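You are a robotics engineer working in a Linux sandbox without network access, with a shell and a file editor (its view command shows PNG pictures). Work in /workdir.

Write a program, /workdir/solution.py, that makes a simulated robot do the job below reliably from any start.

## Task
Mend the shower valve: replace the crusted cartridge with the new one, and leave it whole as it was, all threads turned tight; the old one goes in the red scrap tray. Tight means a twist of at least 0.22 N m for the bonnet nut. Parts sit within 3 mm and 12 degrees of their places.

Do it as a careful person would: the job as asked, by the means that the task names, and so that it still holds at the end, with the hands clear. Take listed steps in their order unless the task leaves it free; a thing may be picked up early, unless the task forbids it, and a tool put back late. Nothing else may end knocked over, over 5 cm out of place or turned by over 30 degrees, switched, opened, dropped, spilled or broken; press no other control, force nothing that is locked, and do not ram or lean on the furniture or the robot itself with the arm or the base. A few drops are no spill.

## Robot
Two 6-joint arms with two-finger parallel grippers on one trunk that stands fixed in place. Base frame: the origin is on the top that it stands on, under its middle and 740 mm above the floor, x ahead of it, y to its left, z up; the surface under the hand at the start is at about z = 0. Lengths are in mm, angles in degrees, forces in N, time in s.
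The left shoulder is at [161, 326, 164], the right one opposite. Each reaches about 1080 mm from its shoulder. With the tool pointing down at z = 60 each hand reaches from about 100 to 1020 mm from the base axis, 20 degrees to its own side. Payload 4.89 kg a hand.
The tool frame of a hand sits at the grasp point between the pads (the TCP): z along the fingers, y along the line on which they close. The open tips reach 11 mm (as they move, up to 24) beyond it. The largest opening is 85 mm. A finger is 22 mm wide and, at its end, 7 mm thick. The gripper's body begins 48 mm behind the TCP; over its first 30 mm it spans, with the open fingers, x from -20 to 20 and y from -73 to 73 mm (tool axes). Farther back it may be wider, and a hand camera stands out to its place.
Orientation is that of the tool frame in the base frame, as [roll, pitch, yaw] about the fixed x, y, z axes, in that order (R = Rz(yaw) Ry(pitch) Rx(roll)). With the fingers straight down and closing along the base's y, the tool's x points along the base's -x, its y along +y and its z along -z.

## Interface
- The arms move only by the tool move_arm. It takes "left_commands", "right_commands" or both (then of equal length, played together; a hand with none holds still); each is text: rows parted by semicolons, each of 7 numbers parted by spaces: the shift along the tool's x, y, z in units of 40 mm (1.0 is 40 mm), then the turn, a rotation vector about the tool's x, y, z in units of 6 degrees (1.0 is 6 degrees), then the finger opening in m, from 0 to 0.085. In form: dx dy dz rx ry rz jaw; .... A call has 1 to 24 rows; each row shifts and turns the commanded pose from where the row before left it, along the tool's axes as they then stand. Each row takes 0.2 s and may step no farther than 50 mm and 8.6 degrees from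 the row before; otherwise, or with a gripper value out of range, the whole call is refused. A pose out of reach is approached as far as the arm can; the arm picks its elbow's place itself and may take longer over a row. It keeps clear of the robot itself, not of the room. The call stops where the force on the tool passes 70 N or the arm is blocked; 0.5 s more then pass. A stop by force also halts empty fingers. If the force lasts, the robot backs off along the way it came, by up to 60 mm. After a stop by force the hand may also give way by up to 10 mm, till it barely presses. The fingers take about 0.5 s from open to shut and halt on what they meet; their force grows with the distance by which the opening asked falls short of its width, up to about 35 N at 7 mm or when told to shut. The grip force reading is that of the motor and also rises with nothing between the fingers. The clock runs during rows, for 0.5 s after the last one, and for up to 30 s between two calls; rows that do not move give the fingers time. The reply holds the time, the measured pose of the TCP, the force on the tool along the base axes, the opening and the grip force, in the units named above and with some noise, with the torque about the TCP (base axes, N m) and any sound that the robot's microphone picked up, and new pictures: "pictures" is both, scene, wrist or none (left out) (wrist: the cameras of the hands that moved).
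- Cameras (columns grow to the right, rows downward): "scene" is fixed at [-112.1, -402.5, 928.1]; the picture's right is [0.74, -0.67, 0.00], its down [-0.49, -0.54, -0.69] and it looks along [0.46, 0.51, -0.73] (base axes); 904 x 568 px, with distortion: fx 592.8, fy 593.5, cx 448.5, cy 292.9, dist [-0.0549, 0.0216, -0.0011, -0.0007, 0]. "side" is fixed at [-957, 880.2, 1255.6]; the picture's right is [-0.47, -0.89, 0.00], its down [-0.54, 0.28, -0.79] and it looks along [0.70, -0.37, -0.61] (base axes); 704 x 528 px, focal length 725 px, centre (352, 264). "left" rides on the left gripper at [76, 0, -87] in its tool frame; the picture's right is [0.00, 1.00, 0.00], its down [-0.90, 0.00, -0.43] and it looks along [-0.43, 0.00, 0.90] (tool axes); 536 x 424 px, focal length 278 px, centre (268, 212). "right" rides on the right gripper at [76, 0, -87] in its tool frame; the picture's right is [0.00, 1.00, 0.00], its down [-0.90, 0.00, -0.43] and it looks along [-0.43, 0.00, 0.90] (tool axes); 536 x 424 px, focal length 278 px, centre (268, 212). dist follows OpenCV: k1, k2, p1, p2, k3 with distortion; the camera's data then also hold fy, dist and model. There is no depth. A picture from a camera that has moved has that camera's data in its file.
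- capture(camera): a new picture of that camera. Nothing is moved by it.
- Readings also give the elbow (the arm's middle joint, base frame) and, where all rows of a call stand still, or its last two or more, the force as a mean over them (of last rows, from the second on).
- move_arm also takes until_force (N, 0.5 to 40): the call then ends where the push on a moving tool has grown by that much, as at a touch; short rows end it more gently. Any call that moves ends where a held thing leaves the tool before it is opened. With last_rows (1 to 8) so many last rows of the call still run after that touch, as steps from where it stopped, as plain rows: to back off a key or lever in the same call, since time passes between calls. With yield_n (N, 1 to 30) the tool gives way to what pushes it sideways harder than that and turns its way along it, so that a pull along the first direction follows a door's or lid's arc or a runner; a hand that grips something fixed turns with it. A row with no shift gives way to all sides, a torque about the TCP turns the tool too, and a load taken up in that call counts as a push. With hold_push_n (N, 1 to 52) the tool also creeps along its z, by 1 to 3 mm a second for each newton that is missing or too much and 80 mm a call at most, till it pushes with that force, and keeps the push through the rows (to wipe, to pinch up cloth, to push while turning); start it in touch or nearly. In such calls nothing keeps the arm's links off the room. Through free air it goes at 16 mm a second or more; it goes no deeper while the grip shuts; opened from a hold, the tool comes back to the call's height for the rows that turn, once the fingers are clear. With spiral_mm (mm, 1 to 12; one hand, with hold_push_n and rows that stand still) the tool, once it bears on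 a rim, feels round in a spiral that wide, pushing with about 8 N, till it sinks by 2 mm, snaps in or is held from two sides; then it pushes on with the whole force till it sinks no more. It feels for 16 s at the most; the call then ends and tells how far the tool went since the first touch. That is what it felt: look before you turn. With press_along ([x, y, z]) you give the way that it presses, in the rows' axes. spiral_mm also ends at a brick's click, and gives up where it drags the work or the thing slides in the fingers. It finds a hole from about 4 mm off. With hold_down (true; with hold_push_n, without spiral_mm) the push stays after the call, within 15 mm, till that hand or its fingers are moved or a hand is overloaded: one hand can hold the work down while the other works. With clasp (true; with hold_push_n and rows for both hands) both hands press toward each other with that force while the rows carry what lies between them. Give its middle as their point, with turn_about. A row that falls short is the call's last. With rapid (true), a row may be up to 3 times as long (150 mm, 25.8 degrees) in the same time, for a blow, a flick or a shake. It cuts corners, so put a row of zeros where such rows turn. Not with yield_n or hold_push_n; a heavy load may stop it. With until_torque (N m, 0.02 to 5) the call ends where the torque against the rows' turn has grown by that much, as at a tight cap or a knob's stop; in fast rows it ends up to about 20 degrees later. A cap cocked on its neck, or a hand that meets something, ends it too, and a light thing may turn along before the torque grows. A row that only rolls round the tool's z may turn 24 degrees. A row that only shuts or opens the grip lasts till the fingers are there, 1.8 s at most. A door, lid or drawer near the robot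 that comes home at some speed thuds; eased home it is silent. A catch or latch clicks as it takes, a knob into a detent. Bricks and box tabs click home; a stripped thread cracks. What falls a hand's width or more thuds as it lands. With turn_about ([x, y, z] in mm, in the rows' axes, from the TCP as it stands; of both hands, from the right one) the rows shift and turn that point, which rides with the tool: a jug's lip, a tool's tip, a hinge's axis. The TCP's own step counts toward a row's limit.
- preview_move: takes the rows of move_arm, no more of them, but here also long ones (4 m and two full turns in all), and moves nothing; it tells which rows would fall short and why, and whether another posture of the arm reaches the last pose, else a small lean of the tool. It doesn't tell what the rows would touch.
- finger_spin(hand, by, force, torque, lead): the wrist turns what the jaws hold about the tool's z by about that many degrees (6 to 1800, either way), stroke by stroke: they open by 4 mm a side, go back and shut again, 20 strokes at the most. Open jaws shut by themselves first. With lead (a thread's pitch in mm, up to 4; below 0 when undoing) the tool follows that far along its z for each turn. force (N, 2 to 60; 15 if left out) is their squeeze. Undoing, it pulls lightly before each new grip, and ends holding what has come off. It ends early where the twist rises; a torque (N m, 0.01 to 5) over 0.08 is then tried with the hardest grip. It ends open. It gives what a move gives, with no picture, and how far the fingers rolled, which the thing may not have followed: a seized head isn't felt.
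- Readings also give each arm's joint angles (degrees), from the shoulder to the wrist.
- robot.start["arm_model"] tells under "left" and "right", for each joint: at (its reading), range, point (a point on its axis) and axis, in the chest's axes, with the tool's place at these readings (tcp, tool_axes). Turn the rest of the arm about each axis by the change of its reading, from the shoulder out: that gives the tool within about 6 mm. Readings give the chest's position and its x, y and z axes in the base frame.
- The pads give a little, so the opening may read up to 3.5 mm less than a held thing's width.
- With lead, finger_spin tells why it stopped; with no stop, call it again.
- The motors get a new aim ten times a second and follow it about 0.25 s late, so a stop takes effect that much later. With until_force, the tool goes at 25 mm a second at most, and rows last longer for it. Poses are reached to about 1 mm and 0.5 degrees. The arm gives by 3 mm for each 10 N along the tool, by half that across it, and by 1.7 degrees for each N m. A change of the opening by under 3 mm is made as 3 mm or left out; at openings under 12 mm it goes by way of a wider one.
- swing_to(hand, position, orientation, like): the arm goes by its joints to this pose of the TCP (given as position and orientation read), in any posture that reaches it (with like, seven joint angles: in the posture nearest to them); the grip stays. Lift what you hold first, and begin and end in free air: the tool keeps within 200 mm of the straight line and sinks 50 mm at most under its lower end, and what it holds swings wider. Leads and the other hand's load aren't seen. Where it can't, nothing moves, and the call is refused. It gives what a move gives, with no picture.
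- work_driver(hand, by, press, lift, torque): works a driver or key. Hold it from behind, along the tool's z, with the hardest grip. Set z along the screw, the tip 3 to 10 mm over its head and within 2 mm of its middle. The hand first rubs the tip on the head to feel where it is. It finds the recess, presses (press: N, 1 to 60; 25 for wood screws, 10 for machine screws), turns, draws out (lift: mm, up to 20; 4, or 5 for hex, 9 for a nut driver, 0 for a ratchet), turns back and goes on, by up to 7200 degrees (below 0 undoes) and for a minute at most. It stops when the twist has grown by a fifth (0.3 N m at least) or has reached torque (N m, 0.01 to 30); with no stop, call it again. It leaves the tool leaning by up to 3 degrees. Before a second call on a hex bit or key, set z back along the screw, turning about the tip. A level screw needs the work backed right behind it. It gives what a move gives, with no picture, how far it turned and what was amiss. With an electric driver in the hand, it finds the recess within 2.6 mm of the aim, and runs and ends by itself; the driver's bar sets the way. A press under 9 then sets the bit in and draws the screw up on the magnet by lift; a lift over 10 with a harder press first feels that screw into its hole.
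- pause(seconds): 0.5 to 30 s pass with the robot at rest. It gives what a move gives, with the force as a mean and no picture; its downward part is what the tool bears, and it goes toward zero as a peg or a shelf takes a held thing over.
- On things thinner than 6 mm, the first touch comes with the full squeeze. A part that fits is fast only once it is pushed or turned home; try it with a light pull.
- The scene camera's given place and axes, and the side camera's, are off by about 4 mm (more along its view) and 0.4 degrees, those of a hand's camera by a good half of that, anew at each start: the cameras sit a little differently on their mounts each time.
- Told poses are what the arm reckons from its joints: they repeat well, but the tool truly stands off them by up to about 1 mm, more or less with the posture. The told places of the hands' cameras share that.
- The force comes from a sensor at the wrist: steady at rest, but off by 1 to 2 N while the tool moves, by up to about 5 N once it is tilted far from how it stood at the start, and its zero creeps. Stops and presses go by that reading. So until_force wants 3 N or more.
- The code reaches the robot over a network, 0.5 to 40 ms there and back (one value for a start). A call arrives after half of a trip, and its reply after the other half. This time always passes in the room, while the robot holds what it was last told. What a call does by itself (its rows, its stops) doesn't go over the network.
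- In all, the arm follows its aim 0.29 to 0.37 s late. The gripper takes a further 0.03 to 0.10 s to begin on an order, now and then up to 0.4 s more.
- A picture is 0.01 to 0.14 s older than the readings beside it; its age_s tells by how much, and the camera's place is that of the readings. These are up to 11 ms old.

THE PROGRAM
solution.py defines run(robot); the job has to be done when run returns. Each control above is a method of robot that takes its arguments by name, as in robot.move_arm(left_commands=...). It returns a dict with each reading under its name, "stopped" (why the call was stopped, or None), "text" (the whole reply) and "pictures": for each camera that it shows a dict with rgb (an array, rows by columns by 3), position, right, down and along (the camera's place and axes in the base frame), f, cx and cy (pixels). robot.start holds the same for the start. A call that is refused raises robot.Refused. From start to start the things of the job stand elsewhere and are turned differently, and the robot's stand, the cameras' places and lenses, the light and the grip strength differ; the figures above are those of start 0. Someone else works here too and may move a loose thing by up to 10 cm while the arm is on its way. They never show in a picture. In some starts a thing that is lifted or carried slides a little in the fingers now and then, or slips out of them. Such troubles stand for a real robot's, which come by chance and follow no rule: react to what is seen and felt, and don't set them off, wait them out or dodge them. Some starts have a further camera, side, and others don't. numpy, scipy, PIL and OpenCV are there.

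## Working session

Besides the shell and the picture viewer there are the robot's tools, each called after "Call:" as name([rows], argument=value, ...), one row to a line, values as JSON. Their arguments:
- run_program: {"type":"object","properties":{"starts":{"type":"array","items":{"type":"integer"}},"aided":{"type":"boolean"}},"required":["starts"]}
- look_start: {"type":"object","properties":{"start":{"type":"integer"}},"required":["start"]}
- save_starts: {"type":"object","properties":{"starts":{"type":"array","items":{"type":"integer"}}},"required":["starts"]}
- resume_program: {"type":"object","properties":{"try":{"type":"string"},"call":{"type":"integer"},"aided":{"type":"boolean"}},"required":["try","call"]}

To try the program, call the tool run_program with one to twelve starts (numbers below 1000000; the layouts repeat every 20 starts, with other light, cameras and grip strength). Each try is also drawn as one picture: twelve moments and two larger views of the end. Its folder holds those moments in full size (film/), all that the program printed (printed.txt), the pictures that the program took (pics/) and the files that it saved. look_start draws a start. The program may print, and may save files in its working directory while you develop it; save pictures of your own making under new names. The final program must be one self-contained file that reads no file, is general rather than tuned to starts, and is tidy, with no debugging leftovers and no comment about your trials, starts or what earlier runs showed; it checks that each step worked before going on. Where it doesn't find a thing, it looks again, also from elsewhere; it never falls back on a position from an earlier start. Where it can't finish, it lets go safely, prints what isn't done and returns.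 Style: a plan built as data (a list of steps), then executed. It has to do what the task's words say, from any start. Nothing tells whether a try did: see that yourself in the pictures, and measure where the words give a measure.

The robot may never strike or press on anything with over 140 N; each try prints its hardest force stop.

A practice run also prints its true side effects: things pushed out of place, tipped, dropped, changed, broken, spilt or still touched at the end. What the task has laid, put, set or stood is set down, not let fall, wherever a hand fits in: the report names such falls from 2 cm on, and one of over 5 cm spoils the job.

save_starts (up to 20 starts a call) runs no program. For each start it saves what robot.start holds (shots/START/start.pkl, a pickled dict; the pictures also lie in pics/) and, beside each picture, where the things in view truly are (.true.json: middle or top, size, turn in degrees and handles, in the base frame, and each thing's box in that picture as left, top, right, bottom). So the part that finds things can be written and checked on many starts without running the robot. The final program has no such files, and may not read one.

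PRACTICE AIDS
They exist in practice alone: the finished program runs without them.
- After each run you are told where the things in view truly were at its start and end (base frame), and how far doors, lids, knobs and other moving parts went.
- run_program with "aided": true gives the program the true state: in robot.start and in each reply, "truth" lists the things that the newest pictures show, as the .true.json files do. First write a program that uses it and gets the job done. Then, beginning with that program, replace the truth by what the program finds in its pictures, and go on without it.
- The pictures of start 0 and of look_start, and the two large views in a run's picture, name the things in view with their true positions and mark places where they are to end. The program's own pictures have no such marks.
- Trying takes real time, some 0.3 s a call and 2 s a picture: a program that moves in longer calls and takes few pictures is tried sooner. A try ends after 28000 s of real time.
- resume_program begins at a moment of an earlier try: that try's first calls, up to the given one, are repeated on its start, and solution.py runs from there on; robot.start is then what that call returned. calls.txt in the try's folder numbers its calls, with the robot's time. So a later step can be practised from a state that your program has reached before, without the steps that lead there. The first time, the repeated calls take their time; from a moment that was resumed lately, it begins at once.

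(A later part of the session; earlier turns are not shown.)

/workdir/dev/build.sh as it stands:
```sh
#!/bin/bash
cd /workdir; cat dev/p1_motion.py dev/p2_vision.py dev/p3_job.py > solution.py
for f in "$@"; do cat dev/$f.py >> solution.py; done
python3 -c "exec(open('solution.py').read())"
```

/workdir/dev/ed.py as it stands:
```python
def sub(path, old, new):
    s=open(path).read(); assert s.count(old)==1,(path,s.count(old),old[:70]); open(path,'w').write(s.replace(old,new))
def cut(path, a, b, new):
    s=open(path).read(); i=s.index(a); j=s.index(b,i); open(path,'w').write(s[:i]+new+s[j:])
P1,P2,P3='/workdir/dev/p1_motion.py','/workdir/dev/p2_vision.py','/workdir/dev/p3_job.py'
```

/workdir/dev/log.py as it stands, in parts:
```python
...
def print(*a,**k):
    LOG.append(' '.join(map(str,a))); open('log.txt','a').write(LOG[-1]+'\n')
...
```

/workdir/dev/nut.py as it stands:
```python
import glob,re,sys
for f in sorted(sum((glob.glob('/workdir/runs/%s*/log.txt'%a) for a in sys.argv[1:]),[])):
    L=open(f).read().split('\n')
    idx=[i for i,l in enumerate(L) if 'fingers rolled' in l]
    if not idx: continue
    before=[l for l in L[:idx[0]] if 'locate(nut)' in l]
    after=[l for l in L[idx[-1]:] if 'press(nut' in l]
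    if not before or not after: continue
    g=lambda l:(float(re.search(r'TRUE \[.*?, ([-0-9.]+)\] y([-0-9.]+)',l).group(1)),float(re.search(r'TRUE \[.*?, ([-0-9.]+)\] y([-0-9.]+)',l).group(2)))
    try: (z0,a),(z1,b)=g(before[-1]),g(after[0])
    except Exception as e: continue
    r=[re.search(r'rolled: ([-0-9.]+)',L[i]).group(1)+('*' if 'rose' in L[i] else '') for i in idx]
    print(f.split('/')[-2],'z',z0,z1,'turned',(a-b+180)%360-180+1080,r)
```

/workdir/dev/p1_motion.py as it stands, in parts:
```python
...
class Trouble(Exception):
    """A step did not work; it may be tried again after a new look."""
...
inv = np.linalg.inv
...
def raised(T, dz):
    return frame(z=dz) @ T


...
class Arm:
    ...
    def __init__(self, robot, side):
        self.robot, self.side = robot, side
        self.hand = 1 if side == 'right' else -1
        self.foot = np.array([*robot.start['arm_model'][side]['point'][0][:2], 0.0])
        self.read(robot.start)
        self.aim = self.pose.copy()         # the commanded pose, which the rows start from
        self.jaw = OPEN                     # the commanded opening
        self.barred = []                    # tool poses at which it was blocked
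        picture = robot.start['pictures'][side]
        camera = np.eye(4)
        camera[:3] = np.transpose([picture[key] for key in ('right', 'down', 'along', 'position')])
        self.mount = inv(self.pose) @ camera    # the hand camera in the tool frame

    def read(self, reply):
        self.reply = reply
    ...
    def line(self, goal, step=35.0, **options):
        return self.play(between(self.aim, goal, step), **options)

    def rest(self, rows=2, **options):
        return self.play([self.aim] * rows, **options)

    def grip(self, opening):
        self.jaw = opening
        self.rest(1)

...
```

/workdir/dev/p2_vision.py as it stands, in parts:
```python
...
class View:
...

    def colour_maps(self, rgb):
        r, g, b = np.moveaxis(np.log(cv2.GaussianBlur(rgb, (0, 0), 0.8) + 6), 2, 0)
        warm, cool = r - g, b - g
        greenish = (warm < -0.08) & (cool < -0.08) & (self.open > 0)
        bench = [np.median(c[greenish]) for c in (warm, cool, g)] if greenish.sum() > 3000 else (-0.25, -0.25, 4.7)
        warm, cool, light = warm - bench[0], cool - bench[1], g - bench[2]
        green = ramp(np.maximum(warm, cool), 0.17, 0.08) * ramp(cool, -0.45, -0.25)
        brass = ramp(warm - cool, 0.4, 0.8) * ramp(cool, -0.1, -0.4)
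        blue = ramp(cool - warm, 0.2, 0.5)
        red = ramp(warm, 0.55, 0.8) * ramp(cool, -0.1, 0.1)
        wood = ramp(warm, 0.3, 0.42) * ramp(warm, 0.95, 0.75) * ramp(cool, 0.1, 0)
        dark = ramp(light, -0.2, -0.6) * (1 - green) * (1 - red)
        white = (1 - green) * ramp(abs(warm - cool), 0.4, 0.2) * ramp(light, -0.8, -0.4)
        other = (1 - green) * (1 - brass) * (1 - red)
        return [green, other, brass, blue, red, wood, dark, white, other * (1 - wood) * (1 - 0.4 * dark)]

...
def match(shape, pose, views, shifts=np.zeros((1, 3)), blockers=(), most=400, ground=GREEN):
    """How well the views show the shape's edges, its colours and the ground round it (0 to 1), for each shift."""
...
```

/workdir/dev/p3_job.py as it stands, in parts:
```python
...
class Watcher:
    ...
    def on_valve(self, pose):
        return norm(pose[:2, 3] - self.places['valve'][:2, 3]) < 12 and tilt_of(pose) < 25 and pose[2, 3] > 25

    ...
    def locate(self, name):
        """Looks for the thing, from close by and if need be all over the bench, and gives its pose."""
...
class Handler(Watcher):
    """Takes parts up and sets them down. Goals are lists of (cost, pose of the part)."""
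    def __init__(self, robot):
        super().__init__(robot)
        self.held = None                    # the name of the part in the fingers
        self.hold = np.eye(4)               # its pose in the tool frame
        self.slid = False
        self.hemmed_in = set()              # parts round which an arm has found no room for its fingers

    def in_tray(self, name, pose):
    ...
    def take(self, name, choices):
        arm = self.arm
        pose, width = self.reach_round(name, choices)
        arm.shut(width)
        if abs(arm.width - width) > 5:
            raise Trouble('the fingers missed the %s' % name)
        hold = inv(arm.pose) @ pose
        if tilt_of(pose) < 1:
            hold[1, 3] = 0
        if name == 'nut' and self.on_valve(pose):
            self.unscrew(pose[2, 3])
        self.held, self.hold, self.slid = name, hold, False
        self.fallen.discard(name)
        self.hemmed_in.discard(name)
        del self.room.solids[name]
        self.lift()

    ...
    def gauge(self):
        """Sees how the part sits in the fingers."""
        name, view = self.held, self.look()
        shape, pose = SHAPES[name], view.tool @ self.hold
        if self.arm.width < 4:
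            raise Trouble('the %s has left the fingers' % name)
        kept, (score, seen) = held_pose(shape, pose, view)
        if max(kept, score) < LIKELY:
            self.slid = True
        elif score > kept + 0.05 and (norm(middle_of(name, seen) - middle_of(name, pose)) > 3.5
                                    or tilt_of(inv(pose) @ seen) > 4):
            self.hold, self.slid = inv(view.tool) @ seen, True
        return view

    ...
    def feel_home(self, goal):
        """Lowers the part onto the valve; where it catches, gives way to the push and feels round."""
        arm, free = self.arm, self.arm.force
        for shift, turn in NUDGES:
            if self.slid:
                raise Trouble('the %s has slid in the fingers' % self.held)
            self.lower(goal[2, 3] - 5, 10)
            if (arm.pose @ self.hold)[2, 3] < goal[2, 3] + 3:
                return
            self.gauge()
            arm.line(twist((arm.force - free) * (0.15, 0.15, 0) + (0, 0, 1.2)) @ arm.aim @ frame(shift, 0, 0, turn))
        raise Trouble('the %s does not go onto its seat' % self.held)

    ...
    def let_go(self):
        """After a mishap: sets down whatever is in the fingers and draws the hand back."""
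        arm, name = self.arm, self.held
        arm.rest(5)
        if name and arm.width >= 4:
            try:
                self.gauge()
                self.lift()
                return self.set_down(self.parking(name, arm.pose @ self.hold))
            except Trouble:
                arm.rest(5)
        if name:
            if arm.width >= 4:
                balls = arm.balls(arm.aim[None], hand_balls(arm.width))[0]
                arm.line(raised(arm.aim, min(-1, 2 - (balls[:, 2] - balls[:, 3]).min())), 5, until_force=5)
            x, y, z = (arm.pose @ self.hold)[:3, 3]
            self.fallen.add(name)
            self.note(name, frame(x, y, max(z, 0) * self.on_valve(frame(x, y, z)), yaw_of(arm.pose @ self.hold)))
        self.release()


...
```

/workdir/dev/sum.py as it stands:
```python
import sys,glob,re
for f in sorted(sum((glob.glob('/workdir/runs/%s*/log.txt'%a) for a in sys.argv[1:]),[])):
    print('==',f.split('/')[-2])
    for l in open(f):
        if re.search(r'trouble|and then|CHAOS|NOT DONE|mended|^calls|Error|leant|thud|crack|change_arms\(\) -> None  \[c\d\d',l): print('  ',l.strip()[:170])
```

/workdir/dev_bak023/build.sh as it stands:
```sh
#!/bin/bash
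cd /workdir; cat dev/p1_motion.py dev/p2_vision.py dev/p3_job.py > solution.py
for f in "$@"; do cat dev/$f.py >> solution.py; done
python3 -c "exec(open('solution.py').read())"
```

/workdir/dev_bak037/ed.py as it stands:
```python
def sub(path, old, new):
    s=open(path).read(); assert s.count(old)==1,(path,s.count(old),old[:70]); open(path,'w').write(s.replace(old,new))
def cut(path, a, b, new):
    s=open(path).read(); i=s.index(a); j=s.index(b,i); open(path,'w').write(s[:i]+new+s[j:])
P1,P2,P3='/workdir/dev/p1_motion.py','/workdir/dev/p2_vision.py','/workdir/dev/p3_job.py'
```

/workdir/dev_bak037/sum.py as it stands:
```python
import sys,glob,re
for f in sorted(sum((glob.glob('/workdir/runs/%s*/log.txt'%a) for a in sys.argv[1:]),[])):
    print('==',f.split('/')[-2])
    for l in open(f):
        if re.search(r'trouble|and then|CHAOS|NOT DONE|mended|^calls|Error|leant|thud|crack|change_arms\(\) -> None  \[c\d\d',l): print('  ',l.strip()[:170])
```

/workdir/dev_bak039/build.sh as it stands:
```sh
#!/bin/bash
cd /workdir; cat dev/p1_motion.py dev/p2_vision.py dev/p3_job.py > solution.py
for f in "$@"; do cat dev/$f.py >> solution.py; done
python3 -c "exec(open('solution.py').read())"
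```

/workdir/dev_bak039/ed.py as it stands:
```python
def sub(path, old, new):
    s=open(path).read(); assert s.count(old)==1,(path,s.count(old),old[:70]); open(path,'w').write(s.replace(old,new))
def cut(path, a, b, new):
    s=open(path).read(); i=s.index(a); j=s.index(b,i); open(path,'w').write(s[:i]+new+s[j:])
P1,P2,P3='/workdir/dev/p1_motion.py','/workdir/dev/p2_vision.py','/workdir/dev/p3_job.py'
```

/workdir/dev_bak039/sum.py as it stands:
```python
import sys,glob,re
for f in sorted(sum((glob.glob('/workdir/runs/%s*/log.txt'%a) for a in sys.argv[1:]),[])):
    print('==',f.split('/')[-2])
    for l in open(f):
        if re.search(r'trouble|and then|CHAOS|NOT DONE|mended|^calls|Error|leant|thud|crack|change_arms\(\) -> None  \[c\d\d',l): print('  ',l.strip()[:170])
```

```bash
cd /workdir; cat > /tmp/e5.py <<'EOF'
exec(open('/workdir/dev/ed.py').read())
sub(P2,"""        greenish = (warm < -0.08) & (cool < -0.08) & (self.open > 0)
        bench = [np.median(c[greenish]) for c in (warm, cool, g)] if greenish.sum() > 3000 else (-0.25, -0.25, 4.7)
        warm, cool, light = warm - bench[0], cool - bench[1], g - bench[2]
""","""        greenish = (warm < 0.05) & (cool < -0.05) & (warm + cool < -0.26) & (self.open > 0)
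        if greenish.sum() > 8000:
            self.arm.bench_tone = [np.median(c[greenish]) for c in (warm, cool, g)]
        warm, cool, light = (c - tone for c, tone in zip((warm, cool, g), self.arm.bench_tone))
""")
sub(P2,"""    def colour_maps(self, rgb):
""","""    def colour_maps(self, rgb):
        \"\"\"Colours are judged against that of the green bench, which takes out the camera's cast.\"\"\"
""")
sub(P1,"""        self.mount = inv(self.pose) @ camera    # the hand camera in the tool frame
""","""        self.mount = inv(self.pose) @ camera    # the hand camera in the tool frame
        self.bench_tone = (-0.15, -0.27, 4.9)   # logarithms of red / green, blue / green and green in its pictures
""")
sub(P3,"""        self.slid = False
        self.hemmed_in""","""        self.slid = False
        self.least_width = 0.0              # below it the fingers are on air, or on what the part stood round
        self.hemmed_in""")
sub(P3,"""        self.held, self.hold, self.slid = name, hold, False
""","""        self.held, self.hold, self.slid = name, hold, False
        self.least_width = 4 if name.endswith('cartridge') else max(4, width - 12)
""")
sub(P3,"""        if self.arm.width < 4:
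            raise Trouble('the %s has left the fingers' % name)
""","""        if self.arm.width < self.least_width:
            raise Trouble('the %s has left the fingers' % name)
""")
sub(P3,"""        if name and arm.width >= 4:
            try:""","""        if name and arm.width >= self.least_width:
            try:""")
sub(P3,"""            if (arm.pose @ self.hold)[2, 3] < goal[2, 3] + 3:
""","""            if (arm.pose @ self.hold)[2, 3] < goal[2, 3] + 4.5:
""")
EOF
python3 /tmp/e5.py; dev/build.sh spy log
```

```text
(no output)
```

Call:
run_program(starts=[44,27,114,100,118,102,130,110], aided=true)

```text
start 44: the program ran to its end; ended at 837 s after 455 calls; force stops 0; side effects: none; picture: runs/049_start44/film.png
truly, at the start (base frame, mm): new cartridge middle [324.0, -23.0, 41.0], turned 62.0 degrees; lever handle middle [282.0, 190.0, 113.0], turned -90.0 degrees; trim sleeve middle [310.0, 190.0, 72.0], turned -90.0 degrees; red scrap tray top [329.0, 474.0, 4.0], turned -103.0 degrees; scrap tray middle [329.0, 474.0, 15.0], turned -103.0 degrees; green coil middle [510.0, 730.0, 14.0], turned -173.0 degrees; leaflet middle [525.0, 131.0, 133.0], turned -101.0 degrees
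truly, at the end (base frame, mm): new cartridge middle [309.0, 190.0, 77.0], turned -90.0 degrees; lever handle middle [282.0, 191.0, 114.0], turned -90.0 degrees; trim sleeve middle [310.0, 190.0, 72.0], turned -90.0 degrees; crusted cartridge middle [330.0, 475.0, 45.0], turned 101.0 degrees; red scrap tray top [329.0, 474.0, 4.0], turned -103.0 degrees; leaflet middle [525.0, 131.0, 133.0], turned -101.0 degrees
the valve is mended | calls 455 time 836.8 cpu 48 | troubles 1

start 27: the program ran to its end; ended at 777 s after 450 calls; force stops 0; side effects: none; picture: runs/049_start27/film.png
truly, at the start (base frame, mm): new cartridge middle [184.0, -290.0, 41.0], turned -1.0 degrees; lever handle middle [282.0, -10.0, 113.0], turned -90.0 degrees; trim sleeve middle [310.0, -10.0, 72.0], turned -90.0 degrees; red scrap tray top [279.0, 267.0, 4.0], turned -110.0 degrees; leaflet middle [569.0, 38.0, 133.0], turned -82.0 degrees; scrap tray middle [279.0, 267.0, 15.0], turned -110.0 degrees
truly, at the end (base frame, mm): new cartridge middle [309.0, -10.0, 77.0], turned -89.0 degrees; lever handle middle [282.0, -10.0, 114.0], turned -90.0 degrees; trim sleeve middle [310.0, -10.0, 72.0], turned -90.0 degrees; crusted cartridge middle [277.0, 262.0, 45.0], turned -20.0 degrees; red scrap tray top [279.0, 267.0, 4.0], turned -110.0 degrees; leaflet middle [569.0, 38.0, 133.0], turned -82.0 degrees
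the valve is mended | calls 450 time 776.9 cpu 42 | troubles 0

start 114: the program ran to its end; ended at 773 s after 434 calls; force stops 0; side effects: none; picture: runs/049_start114/film.png
truly, at the start (base frame, mm): new cartridge middle [242.0, -241.0, 41.0], turned -26.0 degrees; lever handle middle [232.0, -60.0, 113.0], turned -90.0 degrees; trim sleeve middle [260.0, -60.0, 72.0], turned -90.0 degrees; red scrap tray top [218.0, 235.0, 4.0], turned -118.0 degrees; leaflet middle [541.0, -41.0, 133.0], turned -86.0 degrees
truly, at the end (base frame, mm): new cartridge middle [258.0, -60.0, 77.0], turned -90.0 degrees; lever handle middle [232.0, -60.0, 114.0], turned -90.0 degrees; trim sleeve middle [260.0, -60.0, 72.0], turned -90.0 degrees; crusted cartridge middle [220.0, 239.0, 45.0], turned 152.0 degrees; red scrap tray top [218.0, 235.0, 4.0], turned -118.0 degrees; leaflet middle [541.0, -41.0, 133.0], turned -86.0 degrees
the valve is mended | calls 434 time 773.2 cpu 44 | troubles 0

start 100: the program ran to its end; ended at 747 s after 450 calls; force stops 0; side effects: none; picture: runs/049_start100/film.png
truly, at the start (base frame, mm): new cartridge middle [189.0, -6.0, 41.0], turned -137.0 degrees; lever handle middle [182.0, 190.0, 113.0], turned -90.0 degrees; trim sleeve middle [210.0, 190.0, 72.0], turned -90.0 degrees; red scrap tray top [240.0, 428.0, 4.0], turned -74.0 degrees; scrap tray middle [240.0, 428.0, 15.0], turned -74.0 degrees; green coil middle [410.0, 730.0, 14.0], turned -173.0 degrees; leaflet middle [508.0, 85.0, 133.0], turned -76.0 degrees
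truly, at the end (base frame, mm): new cartridge middle [209.0, 190.0, 77.0], turned -90.0 degrees; lever handle middle [182.0, 190.0, 114.0], turned -90.0 degrees; trim sleeve middle [210.0, 190.0, 72.0], turned -90.0 degrees; crusted cartridge middle [287.0, 412.0, 45.0], turned 17.0 degrees; red scrap tray top [240.0, 428.0, 4.0], turned -74.0 degrees; leaflet middle [508.0, 85.0, 133.0], turned -76.0 degrees; scrap tray middle [240.0, 428.0, 15.0], turned -74.0 degrees
the valve is mended | calls 450 time 746.6 cpu 67 | troubles 0

start 118: the program ran to its end; ended at 808 s after 467 calls; force stops 0; side effects: none; picture: runs/049_start118/film.png
truly, at the start (base frame, mm): new cartridge middle [119.0, -220.0, 41.0], turned 118.0 degrees; lever handle middle [282.0, -110.0, 113.0], turned -90.0 degrees; trim sleeve middle [310.0, -110.0, 72.0], turned -90.0 degrees; red scrap tray top [196.0, 156.0, 4.0], turned -120.0 degrees; leaflet middle [536.0, -183.0, 133.0], turned -109.0 degrees
truly, at the end (base frame, mm): new cartridge middle [309.0, -110.0, 77.0], turned -90.0 degrees; lever handle middle [282.0, -111.0, 114.0], turned -90.0 degrees; trim sleeve middle [310.0, -110.0, 72.0], turned -87.0 degrees; crusted cartridge middle [200.0, 152.0, 45.0], turned 30.0 degrees; red scrap tray top [196.0, 156.0, 4.0], turned -120.0 degrees; leaflet middle [536.0, -183.0, 133.0], turned -109.0 degrees
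the valve is mended | calls 467 time 807.9 cpu 45 | troubles 1

start 102: the program ran to its end; ended at 747 s after 416 calls; force stops 0; side effects: none; picture: runs/049_start102/film.png
truly, at the start (base frame, mm): new cartridge middle [171.0, -232.0, 41.0], turned -34.0 degrees; lever handle middle [282.0, -10.0, 113.0], turned -90.0 degrees; trim sleeve middle [310.0, -10.0, 72.0], turned -90.0 degrees; red scrap tray top [409.0, 221.0, 4.0], turned -107.0 degrees; scrap tray middle [409.0, 221.0, 15.0], turned -107.0 degrees; leaflet middle [597.0, -103.0, 133.0], turned -98.0 degrees; green coil middle [510.0, 530.0, 14.0], turned -173.0 degrees
truly, at the end (base frame, mm): new cartridge middle [309.0, -10.0, 77.0], turned -90.0 degrees; lever handle middle [282.0, -10.0, 114.0], turned -90.0 degrees; trim sleeve middle [310.0, -10.0, 72.0], turned -90.0 degrees; crusted cartridge middle [411.0, 222.0, 45.0], turned 103.0 degrees; red scrap tray top [409.0, 221.0, 4.0], turned -107.0 degrees; leaflet middle [597.0, -103.0, 133.0], turned -98.0 degrees; scrap tray middle [409.0, 221.0, 15.0], turned -107.0 degrees
the valve is mended | calls 416 time 747.4 cpu 41 | troubles 0

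start 130: the program ran to its end; ended at 784 s after 434 calls; force stops 0; side effects: none; picture: runs/049_start130/film.png
truly, at the start (base frame, mm): new cartridge middle [286.0, -90.0, 41.0], turned 103.0 degrees; lever handle middle [232.0, 140.0, 113.0], turned -90.0 degrees; trim sleeve middle [260.0, 140.0, 72.0], turned -90.0 degrees; red scrap tray top [315.0, 432.0, 4.0], turned -113.0 degrees; leaflet middle [545.0, 50.0, 133.0], turned -81.0 degrees; scrap tray middle [315.0, 432.0, 15.0], turned -113.0 degrees; green coil middle [460.0, 680.0, 14.0], turned -173.0 degrees
truly, at the end (base frame, mm): new cartridge middle [259.0, 140.0, 77.0], turned -89.0 degrees; lever handle middle [232.0, 140.0, 114.0], turned -90.0 degrees; trim sleeve middle [260.0, 140.0, 72.0], turned -90.0 degrees; crusted cartridge middle [317.0, 432.0, 45.0], turned 117.0 degrees; red scrap tray top [315.0, 432.0, 4.0], turned -113.0 degrees; leaflet middle [545.0, 50.0, 133.0], turned -81.0 degrees
the valve is mended | calls 434 time 783.6 cpu 47 | troubles 1

start 110: the program ran to its end; ended at 890 s after 475 calls; force stops 0; side effects: none; picture: runs/049_start110/film.png
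truly, at the start (base frame, mm): new cartridge middle [286.0, -90.0, 41.0], turned 103.0 degrees; lever handle middle [232.0, 140.0, 113.0], turned -90.0 degrees; trim sleeve middle [260.0, 140.0, 72.0], turned -90.0 degrees; red scrap tray top [315.0, 432.0, 4.0], turned -113.0 degrees; leaflet middle [545.0, 50.0, 133.0], turned -81.0 degrees; green coil middle [460.0, 680.0, 14.0], turned -173.0 degrees; scrap tray middle [315.0, 432.0, 15.0], turned -113.0 degrees
truly, at the end (base frame, mm): new cartridge middle [258.0, 140.0, 77.0], turned -90.0 degrees; lever handle middle [231.0, 140.0, 114.0], turned -90.0 degrees; trim sleeve middle [260.0, 140.0, 72.0], turned -86.0 degrees; crusted cartridge middle [316.0, 432.0, 45.0], turned 97.0 degrees; red scrap tray top [315.0, 432.0, 4.0], turned -113.0 degrees; leaflet middle [545.0, 50.0, 133.0], turned -81.0 degrees
the valve is mended | calls 475 time 889.9 cpu 66 | troubles 1
```

```bash
cd /workdir; python3 dev/sum.py 049 | grep -v 'mended\|calls'| cut -c1-130; python3 dev/nut.py 049; cat > dev/low.py <<'EOF'
import glob,re,sys,collections
S=collections.defaultdict(list)
for f in sorted(sum((glob.glob('/workdir/runs/%s*/log.txt'%a) for a in sys.argv[1:]),[])):
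    L=open(f).read().split('\n'); run=f.split('/')[-2]
    for i,l in enumerate(L):
        m=re.match(r'\s+recognise\(([a-z ]+),.*-> \(([0-9.]+),',l)
        if m and any('locate(%s) ->'%m.group(1) in k for k in L[i+1:i+2]): S['rec '+m.group(1)].append((float(m.group(2)),run))
        m=re.match(r'\s+confirm ([a-z ]+) ([0-9.]+) ([0-9.]+)',l)
        if m: S['confirm '+m.group(1)].append((float(m.group(2)),run))
        m=re.match(r'\s+find_large\(([a-z]+).*-> \(([0-9.]+),',l)
        if m: S['large '+m.group(1)].append((float(m.group(2)),run))
        m=re.match(r'\s+held ([0-9.]+) ([0-9.]+)',l)
        if m: S['held'].append((max(float(m.group(1)),float(m.group(2))),run))
for k,v in sorted(S.items()): v.sort(); print(k,len(v),[(s,r[9:]) for s,r in v[:5]])
EOF
python3 dev/low.py 049 046
```

```text
== 049_start100
== 049_start102
== 049_start110
   trouble: stopped in row 14 (left hand): the held thing left the tool; the commanded pose is now the measured one
== 049_start114
== 049_start118
   trouble: stopped in row 12 (left hand): the held thing left the tool; the commanded pose is now the measured one
== 049_start130
   trouble: stopped in row 11 (left hand): the held thing left the tool; the commanded pose is now the measured one
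== 049_start27
== 049_start44
   trouble: the nut is no longer where it was
049_start100 z 76.0 71.0 turned 1100.0 ['1020.0', '67.0*', '30.0', '4.0*']
049_start102 z 76.0 71.0 turned 1102.0 ['1040.0', '38.0*', '0.0*', '0.0*']
049_start110 z 76.0 71.0 turned 1102.0 ['900.0', '193.0*', '30.0', '0.0*']
049_start114 z 76.0 71.0 turned 1101.0 ['1070.0', '18.0*', '0.0*', '0.0*']
049_start118 z 76.0 71.0 turned 1102.0 ['920.0', '127.0*', '0.0*', '0.0*']
049_start130 z 76.0 71.0 turned 1103.0 ['900.0', '186.0*', '30.0', '0.0*']
049_start27 z 76.0 71.0 turned 1101.0 ['1040.0', '39.0*', '8.0*', '0.0*']
049_start44 z 76.0 71.0 turned 1105.0 ['890.0', '201.0*', '0.0*', '0.0*']
confirm new cartridge 1 [(0.67, '110')]
confirm nut 2 [(0.0, '44'), (0.65, '27')]
confirm sleeve 1 [(0.6, '27')]
confirm tray 3 [(0.58, '23'), (0.69, '110'), (0.7, '27')]
held 48 [(0.67, '25'), (0.69, '21'), (0.69, '27'), (0.7, '23'), (0.7, '27')]
large leaflet 18 [(0.88, '21'), (0.89, '114'), (0.9, '130'), (0.91, '44'), (0.91, '100')]
large tray 18 [(0.69, '114'), (0.76, '22'), (0.77, '27'), (0.79, '100'), (0.8, '21')]
large valve 18 [(0.63, '114'), (0.64, '100'), (0.64, '102'), (0.65, '21'), (0.65, '27')]
rec handle 72 [(0.79, '25'), (0.79, '27'), (0.81, '21'), (0.81, '23'), (0.82, '23')]
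rec new cartridge 58 [(0.73, '27'), (0.74, '25'), (0.75, '27'), (0.76, '25'), (0.78, '36')]
rec nut 71 [(0.84, '23'), (0.84, '27'), (0.85, '100'), (0.86, '25'), (0.86, '36')]
rec old cartridge 35 [(0.82, '130'), (0.84, '25'), (0.84, '100'), (0.84, '130'), (0.85, '21')]
rec sleeve 73 [(0.82, '27'), (0.83, '22'), (0.83, '25'), (0.84, '21'), (0.84, '22')]
rec tray 35 [(0.72, '26'), (0.74, '23'), (0.75, '26'), (0.77, '110'), (0.78, '33')]
```

```bash
cd /workdir; cat dev/chaos.py; cat > dev/c2.py <<'EOF'

_lift=Handler.lift; DONE2=set()
def lift(self):
    name=self.held; arm=self.arm
    if name not in DONE2 and self.on_valve(arm.aim@self.hold) and name in ('nut','sleeve','handle','old cartridge'):
        DONE2.add(name)
        arm.line(raised(arm.aim,{'nut':24,'sleeve':22,'handle':8,'old cartridge':16}[name]),5)
        arm.grip(arm.width+14); arm.rest(3)
        if name!='old cartridge': arm.line(raised(arm.aim,{'nut':4,'sleeve':18,'handle':22}[name]))
        arm.grip(0); arm.rest(3); print('CHAOS',name,arm.width)
        raise Trouble('the %s is stuck'%name)
    return _lift(self)
Handler.lift=lift
EOF
dev/build.sh spy log c2
```

```text
# ---- dev: practise recovery by letting a carried part go on purpose ------------------------------
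import zlib
CH={}
_follow=Watcher.follow
def follow(self,path):
    name=getattr(self,'held',None)
    if name and 'rng' not in CH:
        CH['rng']=np.random.default_rng(zlib.crc32(self.robot.start['pictures']['scene']['rgb'].tobytes())); CH['n']=0
        CH['at']=set(CH['rng'].choice(WHICH,HOWMANY,replace=False)); CH['seen']={}; print('  CHAOS plan',CH['at'])
    if name:
        key=name+(' on' if CH.get('back') else ' off')
        if key in CH['at']:
            CH['at'].discard(key); rng=CH['rng']; arm=self.arm
            k=int(rng.integers(1,len(path))); arm.play(path[:k])
            if rng.random()<LEANP:
                for _ in range(30):
                    a=rng.uniform(0,6.28); l=rng.uniform(20,55); T=twist(arm.aim[:3,3]+(0,0,30),(l*np.cos(a),l*np.sin(a),0))@twist(-arm.aim[:3,3])@arm.aim
                    p=between(arm.aim,T)
                    if self.room.clearance(arm,p,85,apply(self.hold,SHAPES[name].corners[::7])).min()>5: arm.play(p); break
                arm.jaw=85; arm.rest(4)
            else:
                arm.jaw=85; arm.play(path[k:k+3])
            print('  CHAOS drop',key,fmt(arm.pose@self.hold)); arm.rest(5); arm.grip(0)
            raise Trouble('the held thing left the tool')
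    return _follow(self,path)
Watcher.follow=follow
_scrap=Job.scrap
def scrap(self,name):
    r=_scrap(self,name)
    if r: CH['back']=True
    return r
PLAN=[(l,scrap if a is Job.scrap else a,*w) for l,a,*w in PLAN]
ALL=['handle off','sleeve off','nut off','old cartridge off','new cartridge on','nut on','sleeve on','handle on']
```

Call:
run_program(starts=[45,52], aided=true)

```text
start 45: the program ran to its end; ended at 922 s after 542 calls; force stops 0; side effects: none; picture: runs/050_start45/film.png
truly, at the start (base frame, mm): new cartridge middle [375.0, -76.0, 41.0], turned -30.0 degrees; lever handle middle [281.0, 190.0, 113.0], turned -90.0 degrees; trim sleeve middle [310.0, 190.0, 72.0], turned -90.0 degrees; red scrap tray top [328.0, 459.0, 4.0], turned -72.0 degrees; green coil middle [510.0, 731.0, 14.0], turned -173.0 degrees; leaflet middle [604.0, 324.0, 133.0], turned -83.0 degrees; scrap tray middle [328.0, 459.0, 15.0], turned -72.0 degrees
truly, at the end (base frame, mm): new cartridge middle [309.0, 190.0, 77.0], turned -89.0 degrees; lever handle middle [282.0, 190.0, 114.0], turned -90.0 degrees; trim sleeve middle [310.0, 190.0, 72.0], turned -90.0 degrees; crusted cartridge middle [332.0, 458.0, 45.0], turned 48.0 degrees; red scrap tray top [328.0, 459.0, 4.0], turned -72.0 degrees; leaflet middle [604.0, 324.0, 133.0], turned -83.0 degrees
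the valve is mended | calls 542 time 921.6 cpu 74 | troubles 5

start 52: the program ran to its end; ended at 1052 s after 585 calls; force stops 0; side effects: none; picture: runs/050_start52/film.png
truly, at the start (base frame, mm): new cartridge middle [201.0, -65.0, 41.0], turned 122.0 degrees; lever handle middle [282.0, -110.0, 113.0], turned -90.0 degrees; trim sleeve middle [310.0, -110.0, 72.0], turned -90.0 degrees; red scrap tray top [172.0, 117.0, 4.0], turned -74.0 degrees; leaflet middle [645.0, -122.0, 133.0], turned -93.0 degrees
truly, at the end (base frame, mm): new cartridge middle [309.0, -110.0, 77.0], turned -89.0 degrees; lever handle middle [282.0, -110.0, 114.0], turned -90.0 degrees; trim sleeve middle [310.0, -110.0, 72.0], turned -89.0 degrees; crusted cartridge middle [177.0, 116.0, 45.0], turned 74.0 degrees; red scrap tray top [172.0, 117.0, 4.0], turned -74.0 degrees; leaflet middle [645.0, -122.0, 133.0], turned -93.0 degrees
the valve is mended | calls 585 time 1052.0 cpu 136 | troubles 5
```

```bash
cd /workdir; grep -h -A4 -E 'CHAOS' runs/050_start45/log.txt runs/050_start52/log.txt | cut -c1-170
```

```text
CHAOS handle 0.0
  trouble: the handle is stuck
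    let_go() -> None  [c72 v19 0.0s] 
    recognise(handle, [309.08 190.7  127.1 ], [2]) -> (0.85, <309.3 190.4 99.4 y0 t0>)  [c78 v21 0.4s] v21
    locate(handle) -> <309.4 190.2 97.5 y0 t0>  [c78 v21 0.6s] mid [281.89 190.15 113.8 ] TRUE [281.0, 191.0, 114.0] y0.0 t1
--
CHAOS sleeve 8.8
  trouble: the sleeve is stuck
    let_go() -> None  [c127 v32 0.0s] 
    recognise(sleeve, [309.79 190.05  92.3 ], [2]) -> (0.91, <310.1 189.3 50.9 y7 t0>)  [c133 v34 4.4s] v34
    locate(sleeve) -> <309.4 190.2 50.0 y0 t0>  [c133 v34 4.7s] mid [309.39 190.22  72.15] TRUE [310.0, 190.0, 73.0] y0.0 t0
--
CHAOS nut 12.3
  trouble: the nut is stuck
    let_go() -> None  [c240 v45 0.0s] 
    recognise(nut, [310.26 190.26  97.3 ], [2]) -> (0.87, <309.6 190.3 62.2 y-0 t0>)  [c246 v47 0.1s] v47
    locate(nut) -> <309.4 190.2 62.2 y75 t0>  [c246 v47 0.3s] mid [309.39 190.22  78.33] TRUE [310.0, 190.0, 76.0] y46.0 t0
--
CHAOS old cartridge 20.8
  trouble: the old cartridge is stuck
      held 0.67 0.77 moved [ 4.78 -0.11  8.18] tilt 10.1 w 20.8 v61 <309.2 190.2 51.9 y0 t0>
      held 0.80 0.86 moved [-3.12  0.13  4.96] tilt 8.3 w 20.8 v62 <312.1 189.9 84.6 y-1 t10>
    lower(-6.00, 5) -> True  [c310 v64 0.0s] at <457.7 256.1 3.3 y0 t0> F [-0.3 -1.3  1.4]
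--
CHAOS handle 0.0
  trouble: the handle is stuck
    let_go() -> None  [c73 v19 0.0s] 
    recognise(handle, [ 309.7 -109.4  127.8], [2]) -> (0.62, <315.8 -103.9 63.9 y4 t18>)  [c79 v21 63.2s] v21
    map_bench([4], handle) -> [0]  [c91 v25 0.5s] ([], [-790.0, -760.0])
--
CHAOS sleeve 8.8
  trouble: the sleeve is stuck
    let_go() -> None  [c169 v45 0.0s] 
    recognise(sleeve, [ 310.15 -110.05   92.4 ], [2]) -> (0.92, <309.8 -110.9 50.9 y6 t1>)  [c175 v47 4.3s] v47
    recognise(new cartridge, [199.55 -66.2    0.  ], [2]) -> (0.76, <199.0 -66.6 0.4 y-148 t0>)  [c175 v47 0.1s] v47
--
CHAOS nut 8.8
  trouble: the nut is stuck
    let_go() -> None  [c283 v58 0.0s] 
    recognise(nut, [ 310.6  -109.53   97.9 ], [2]) -> (0.84, <310.1 -109.9 61.7 y-1 t0>)  [c290 v60 0.1s] v60
    locate(nut) -> <310.1 -109.9 61.7 y75 t0>  [c290 v60 0.4s] mid [ 310.05 -109.92   77.84] TRUE [310.0, -110.0, 76.0] y46.0 t0
--
CHAOS old cartridge 20.8
  trouble: the old cartridge is stuck
      held 0.70 0.80 moved [5.21 0.24 4.16] tilt 17.5 w 20.8 v74 <309.6 -109.6 51.4 y0 t0>
      held 0.73 0.88 moved [-5.87 -0.01 11.14] tilt 17.6 w 20.8 v75 <316.7 -109.6 88.0 y-1 t18>
    lower(-6.00, 5) -> True  [c355 v77 0.0s] at <466.4 -176.3 -0.0 y0 t0> F [0.4 0.3 1. ]
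```

```bash
cd /workdir; dev/build.sh spy log; rm -rf runs/00* runs/01*
```

```text
(no output)
```

Call:
run_program(starts=[200,201,202,203,204,205,206,207,208,209,210,211], aided=true)

```text
start 200: the program ran to its end; ended at 2543 s after 769 calls; force stops 0; side effects: none; picture: runs/051_start200/film.png
truly, at the start (base frame, mm): new cartridge middle [189.0, -6.0, 41.0], turned -137.0 degrees; lever handle middle [182.0, 190.0, 113.0], turned -90.0 degrees; trim sleeve middle [210.0, 190.0, 72.0], turned -90.0 degrees; red scrap tray top [240.0, 428.0, 4.0], turned -74.0 degrees; green coil middle [410.0, 730.0, 14.0], turned -173.0 degrees; scrap tray middle [240.0, 428.0, 15.0], turned -74.0 degrees; leaflet middle [508.0, 85.0, 133.0], turned -76.0 degrees
truly, at the end (base frame, mm): new cartridge middle [189.0, -6.0, 41.0], turned -137.0 degrees; lever handle middle [13.0, 313.0, 13.0], turned -12.0 degrees; bonnet nut middle [210.0, 190.0, 71.0], turned -90.0 degrees; trim sleeve middle [210.0, 190.0, 72.0], turned -90.0 degrees; crusted cartridge middle [208.0, 190.0, 77.0], turned -90.0 degrees; red scrap tray top [240.0, 428.0, 4.0], turned -74.0 degrees; leaflet middle [508.0, 85.0, 133.0], turned -76.0 degrees; scrap tray middle [240.0, 428.0, 15.0], turned -74.0 degrees
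NOT DONE: take the handle off; take the sleeve off; unscrew the bonnet nut; put  | calls 769 time 2542.8 cpu 2178 | troubles 9

start 201: the program ran to its end; ended at 742 s after 408 calls; force stops 0; side effects: none; picture: runs/051_start201/film.png
truly, at the start (base frame, mm): new cartridge middle [259.0, -267.0, 41.0], turned 6.0 degrees; lever handle middle [282.0, -10.0, 113.0], turned -90.0 degrees; trim sleeve middle [310.0, -10.0, 72.0], turned -90.0 degrees; red scrap tray top [263.0, 282.0, 4.0], turned -117.0 degrees; leaflet middle [555.0, 126.0, 133.0], turned -80.0 degrees; scrap tray middle [263.0, 282.0, 15.0], turned -117.0 degrees
truly, at the end (base frame, mm): new cartridge middle [309.0, -10.0, 77.0], turned -90.0 degrees; lever handle middle [282.0, -10.0, 114.0], turned -90.0 degrees; trim sleeve middle [310.0, -10.0, 72.0], turned -90.0 degrees; crusted cartridge middle [264.0, 284.0, 45.0], turned 123.0 degrees; red scrap tray top [263.0, 282.0, 4.0], turned -117.0 degrees; leaflet middle [555.0, 126.0, 133.0], turned -80.0 degrees
the valve is mended | calls 408 time 742.4 cpu 37 | troubles 0

start 202: the program ran to its end; ended at 830 s after 479 calls; force stops 0; side effects: none; picture: runs/051_start202/film.png
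truly, at the start (base frame, mm): new cartridge middle [171.0, -232.0, 41.0], turned -34.0 degrees; lever handle middle [282.0, -10.0, 113.0], turned -90.0 degrees; trim sleeve middle [310.0, -10.0, 72.0], turned -90.0 degrees; red scrap tray top [409.0, 221.0, 4.0], turned -107.0 degrees; leaflet middle [597.0, -103.0, 133.0], turned -98.0 degrees; scrap tray middle [409.0, 221.0, 15.0], turned -107.0 degrees
truly, at the end (base frame, mm): new cartridge middle [308.0, -10.0, 77.0], turned -90.0 degrees; lever handle middle [282.0, -10.0, 114.0], turned -90.0 degrees; trim sleeve middle [310.0, -10.0, 72.0], turned -89.0 degrees; crusted cartridge middle [410.0, 220.0, 45.0], turned -77.0 degrees; red scrap tray top [409.0, 221.0, 4.0], turned -107.0 degrees; leaflet middle [597.0, -103.0, 133.0], turned -98.0 degrees; scrap tray middle [409.0, 221.0, 15.0], turned -107.0 degrees
the valve is mended | calls 479 time 830.0 cpu 43 | troubles 2

start 203: the program ran to its end; ended at 844 s after 483 calls; force stops 0; side effects: none; picture: runs/051_start203/film.png
truly, at the start (base frame, mm): new cartridge middle [341.0, -224.0, 41.0], turned -160.0 degrees; lever handle middle [232.0, -60.0, 113.0], turned -90.0 degrees; trim sleeve middle [260.0, -60.0, 72.0], turned -90.0 degrees; red scrap tray top [183.0, 205.0, 4.0], turned -105.0 degrees; leaflet middle [585.0, -44.0, 133.0], turned -97.0 degrees; green coil middle [460.0, 480.0, 14.0], turned -173.0 degrees
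truly, at the end (base frame, mm): new cartridge middle [258.0, -60.0, 77.0], turned -90.0 degrees; lever handle middle [231.0, -60.0, 114.0], turned -90.0 degrees; trim sleeve middle [260.0, -60.0, 72.0], turned -92.0 degrees; crusted cartridge middle [183.0, 200.0, 45.0], turned -16.0 degrees; red scrap tray top [183.0, 205.0, 4.0], turned -105.0 degrees; leaflet middle [585.0, -44.0, 133.0], turned -97.0 degrees
the valve is mended | calls 483 time 844.2 cpu 42 | troubles 2

start 204: the program ran to its end; ended at 741 s after 447 calls; force stops 0; side effects: none; picture: runs/051_start204/film.png
truly, at the start (base frame, mm): new cartridge middle [324.0, -23.0, 41.0], turned 62.0 degrees; lever handle middle [282.0, 190.0, 113.0], turned -90.0 degrees; trim sleeve middle [310.0, 190.0, 72.0], turned -90.0 degrees; leaflet middle [525.0, 131.0, 133.0], turned -101.0 degrees; green coil middle [510.0, 730.0, 14.0], turned -173.0 degrees; scrap tray middle [329.0, 474.0, 15.0], turned -103.0 degrees
truly, at the end (base frame, mm): new cartridge middle [309.0, 190.0, 77.0], turned -89.0 degrees; lever handle middle [282.0, 190.0, 114.0], turned -90.0 degrees; trim sleeve middle [310.0, 190.0, 72.0], turned -90.0 degrees; crusted cartridge middle [333.0, 472.0, 45.0], turned 47.0 degrees; red scrap tray top [329.0, 474.0, 4.0], turned -103.0 degrees; leaflet middle [525.0, 131.0, 133.0], turned -101.0 degrees
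the valve is mended | calls 447 time 741.3 cpu 49 | troubles 0

start 205: the program ran to its end; ended at 767 s after 414 calls; force stops 0; side effects: none; picture: runs/051_start205/film.png
truly, at the start (base frame, mm): new cartridge middle [375.0, -76.0, 41.0], turned -30.0 degrees; lever handle middle [282.0, 190.0, 113.0], turned -90.0 degrees; trim sleeve middle [310.0, 190.0, 72.0], turned -90.0 degrees; red scrap tray top [328.0, 459.0, 4.0], turned -72.0 degrees; scrap tray middle [328.0, 459.0, 15.0], turned -72.0 degrees; leaflet middle [604.0, 324.0, 133.0], turned -83.0 degrees; green coil middle [510.0, 730.0, 14.0], turned -173.0 degrees
truly, at the end (base frame, mm): new cartridge middle [308.0, 190.0, 77.0], turned -89.0 degrees; lever handle middle [281.0, 190.0, 114.0], turned -90.0 degrees; trim sleeve middle [310.0, 190.0, 72.0], turned -90.0 degrees; crusted cartridge middle [328.0, 460.0, 45.0], turned -102.0 degrees; red scrap tray top [328.0, 459.0, 4.0], turned -72.0 degrees; leaflet middle [604.0, 324.0, 133.0], turned -83.0 degrees
the valve is mended | calls 414 time 766.7 cpu 37 | troubles 0

start 206: the program ran to its end; ended at 858 s after 499 calls; force stops 1, the hardest at 70 N; side effects: none; picture: runs/051_start206/film.png
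truly, at the start (base frame, mm): new cartridge middle [213.0, -90.0, 41.0], turned -89.0 degrees; lever handle middle [282.0, 90.0, 113.0], turned -90.0 degrees; trim sleeve middle [310.0, 90.0, 72.0], turned -90.0 degrees; red scrap tray top [227.0, 349.0, 4.0], turned -114.0 degrees; leaflet middle [616.0, 54.0, 133.0], turned -99.0 degrees; green coil middle [510.0, 630.0, 14.0], turned -173.0 degrees
truly, at the end (base frame, mm): new cartridge middle [308.0, 90.0, 77.0], turned -89.0 degrees; lever handle middle [282.0, 89.0, 114.0], turned -90.0 degrees; trim sleeve middle [310.0, 90.0, 72.0], turned 124.0 degrees; crusted cartridge middle [262.0, 334.0, 45.0], turned -114.0 degrees; red scrap tray top [227.0, 349.0, 4.0], turned -114.0 degrees; leaflet middle [616.0, 54.0, 133.0], turned -99.0 degrees
the valve is mended | calls 499 time 858.0 cpu 71 | troubles 1

start 207: the program ran to its end; ended at 993 s after 541 calls; force stops 0; side effects: none; picture: runs/051_start207/film.png
truly, at the start (base frame, mm): new cartridge middle [184.0, -290.0, 41.0], turned -1.0 degrees; lever handle middle [282.0, -10.0, 113.0], turned -90.0 degrees; trim sleeve middle [310.0, -10.0, 72.0], turned -90.0 degrees; red scrap tray top [279.0, 267.0, 4.0], turned -110.0 degrees; leaflet middle [569.0, 38.0, 133.0], turned -82.0 degrees
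truly, at the end (base frame, mm): new cartridge middle [309.0, -10.0, 77.0], turned -89.0 degrees; lever handle middle [282.0, -10.0, 114.0], turned -90.0 degrees; trim sleeve middle [310.0, -10.0, 72.0], turned -90.0 degrees; crusted cartridge middle [281.0, 264.0, 45.0], turned -25.0 degrees; red scrap tray top [279.0, 267.0, 4.0], turned -110.0 degrees; leaflet middle [569.0, 38.0, 133.0], turned -82.0 degrees
the valve is mended | calls 541 time 993.5 cpu 139 | troubles 2

start 208: the program ran to its end; ended at 783 s after 465 calls; force stops 0; side effects: none; picture: runs/051_start208/film.png
truly, at the start (base frame, mm): new cartridge middle [280.0, -104.0, 41.0], turned -131.0 degrees; lever handle middle [282.0, 140.0, 113.0], turned -90.0 degrees; trim sleeve middle [310.0, 140.0, 72.0], turned -90.0 degrees; red scrap tray top [254.0, 418.0, 4.0], turned -98.0 degrees; leaflet middle [586.0, 234.0, 133.0], turned -106.0 degrees; green coil middle [510.0, 680.0, 14.0], turned -173.0 degrees; scrap tray middle [254.0, 418.0, 15.0], turned -98.0 degrees
truly, at the end (base frame, mm): new cartridge middle [308.0, 140.0, 77.0], turned -91.0 degrees; lever handle middle [281.0, 140.0, 113.0], turned -90.0 degrees; trim sleeve middle [310.0, 140.0, 72.0], turned -90.0 degrees; crusted cartridge middle [297.0, 411.0, 45.0], turned 81.0 degrees; red scrap tray top [254.0, 418.0, 4.0], turned -98.0 degrees; leaflet middle [586.0, 234.0, 133.0], turned -106.0 degrees
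the valve is mended | calls 465 time 783.4 cpu 44 | troubles 1

start 209: the program ran to its end; ended at 787 s after 443 calls; force stops 0; side effects: none; picture: runs/051_start209/film.png
truly, at the start (base frame, mm): lever handle middle [282.0, -110.0, 113.0], turned -90.0 degrees; trim sleeve middle [310.0, -110.0, 72.0], turned -90.0 degrees; red scrap tray top [201.0, 170.0, 4.0], turned -78.0 degrees; leaflet middle [554.0, -196.0, 133.0], turned -100.0 degrees
truly, at the end (base frame, mm): lever handle middle [281.0, -110.0, 114.0], turned -90.0 degrees; trim sleeve middle [310.0, -110.0, 72.0], turned -90.0 degrees; crusted cartridge middle [201.0, 170.0, 45.0], turned -137.0 degrees; red scrap tray top [201.0, 170.0, 4.0], turned -78.0 degrees; leaflet middle [554.0, -196.0, 133.0], turned -100.0 degrees
the valve is mended | calls 443 time 786.8 cpu 41 | troubles 0

start 210: the program ran to its end; ended at 775 s after 412 calls; force stops 0; side effects: none; picture: runs/051_start210/film.png
truly, at the start (base frame, mm): new cartridge middle [286.0, -90.0, 41.0], turned 103.0 degrees; lever handle middle [232.0, 140.0, 113.0], turned -90.0 degrees; trim sleeve middle [260.0, 140.0, 72.0], turned -90.0 degrees; red scrap tray top [315.0, 432.0, 4.0], turned -113.0 degrees; leaflet middle [545.0, 50.0, 133.0], turned -81.0 degrees; scrap tray middle [315.0, 432.0, 15.0], turned -113.0 degrees; green coil middle [460.0, 680.0, 14.0], turned -173.0 degrees
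truly, at the end (base frame, mm): new cartridge middle [259.0, 140.0, 77.0], turned -89.0 degrees; lever handle middle [232.0, 140.0, 114.0], turned -91.0 degrees; trim sleeve middle [260.0, 140.0, 72.0], turned -90.0 degrees; crusted cartridge middle [316.0, 433.0, 45.0], turned -143.0 degrees; red scrap tray top [315.0, 432.0, 4.0], turned -113.0 degrees; leaflet middle [545.0, 50.0, 133.0], turned -81.0 degrees
the valve is mended | calls 412 time 774.8 cpu 39 | troubles 0

start 211: the program ran to its end; ended at 761 s after 470 calls; force stops 0; side effects: none; picture: runs/051_start211/film.png
truly, at the start (base frame, mm): new cartridge middle [317.0, -188.0, 41.0], turned 99.0 degrees; lever handle middle [282.0, 40.0, 113.0], turned -90.0 degrees; trim sleeve middle [310.0, 40.0, 72.0], turned -90.0 degrees; red scrap tray top [258.0, 350.0, 4.0], turned -122.0 degrees; leaflet middle [561.0, -45.0, 133.0], turned -108.0 degrees; green coil middle [510.0, 580.0, 14.0], turned -173.0 degrees; scrap tray middle [258.0, 350.0, 15.0], turned -122.0 degrees
truly, at the end (base frame, mm): new cartridge middle [309.0, 40.0, 77.0], turned -91.0 degrees; lever handle middle [282.0, 40.0, 114.0], turned -90.0 degrees; trim sleeve middle [310.0, 40.0, 72.0], turned -90.0 degrees; crusted cartridge middle [277.0, 340.0, 45.0], turned -152.0 degrees; red scrap tray top [258.0, 350.0, 4.0], turned -122.0 degrees; leaflet middle [561.0, -45.0, 133.0], turned -108.0 degrees
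the valve is mended | calls 470 time 761.5 cpu 47 | troubles 1
```

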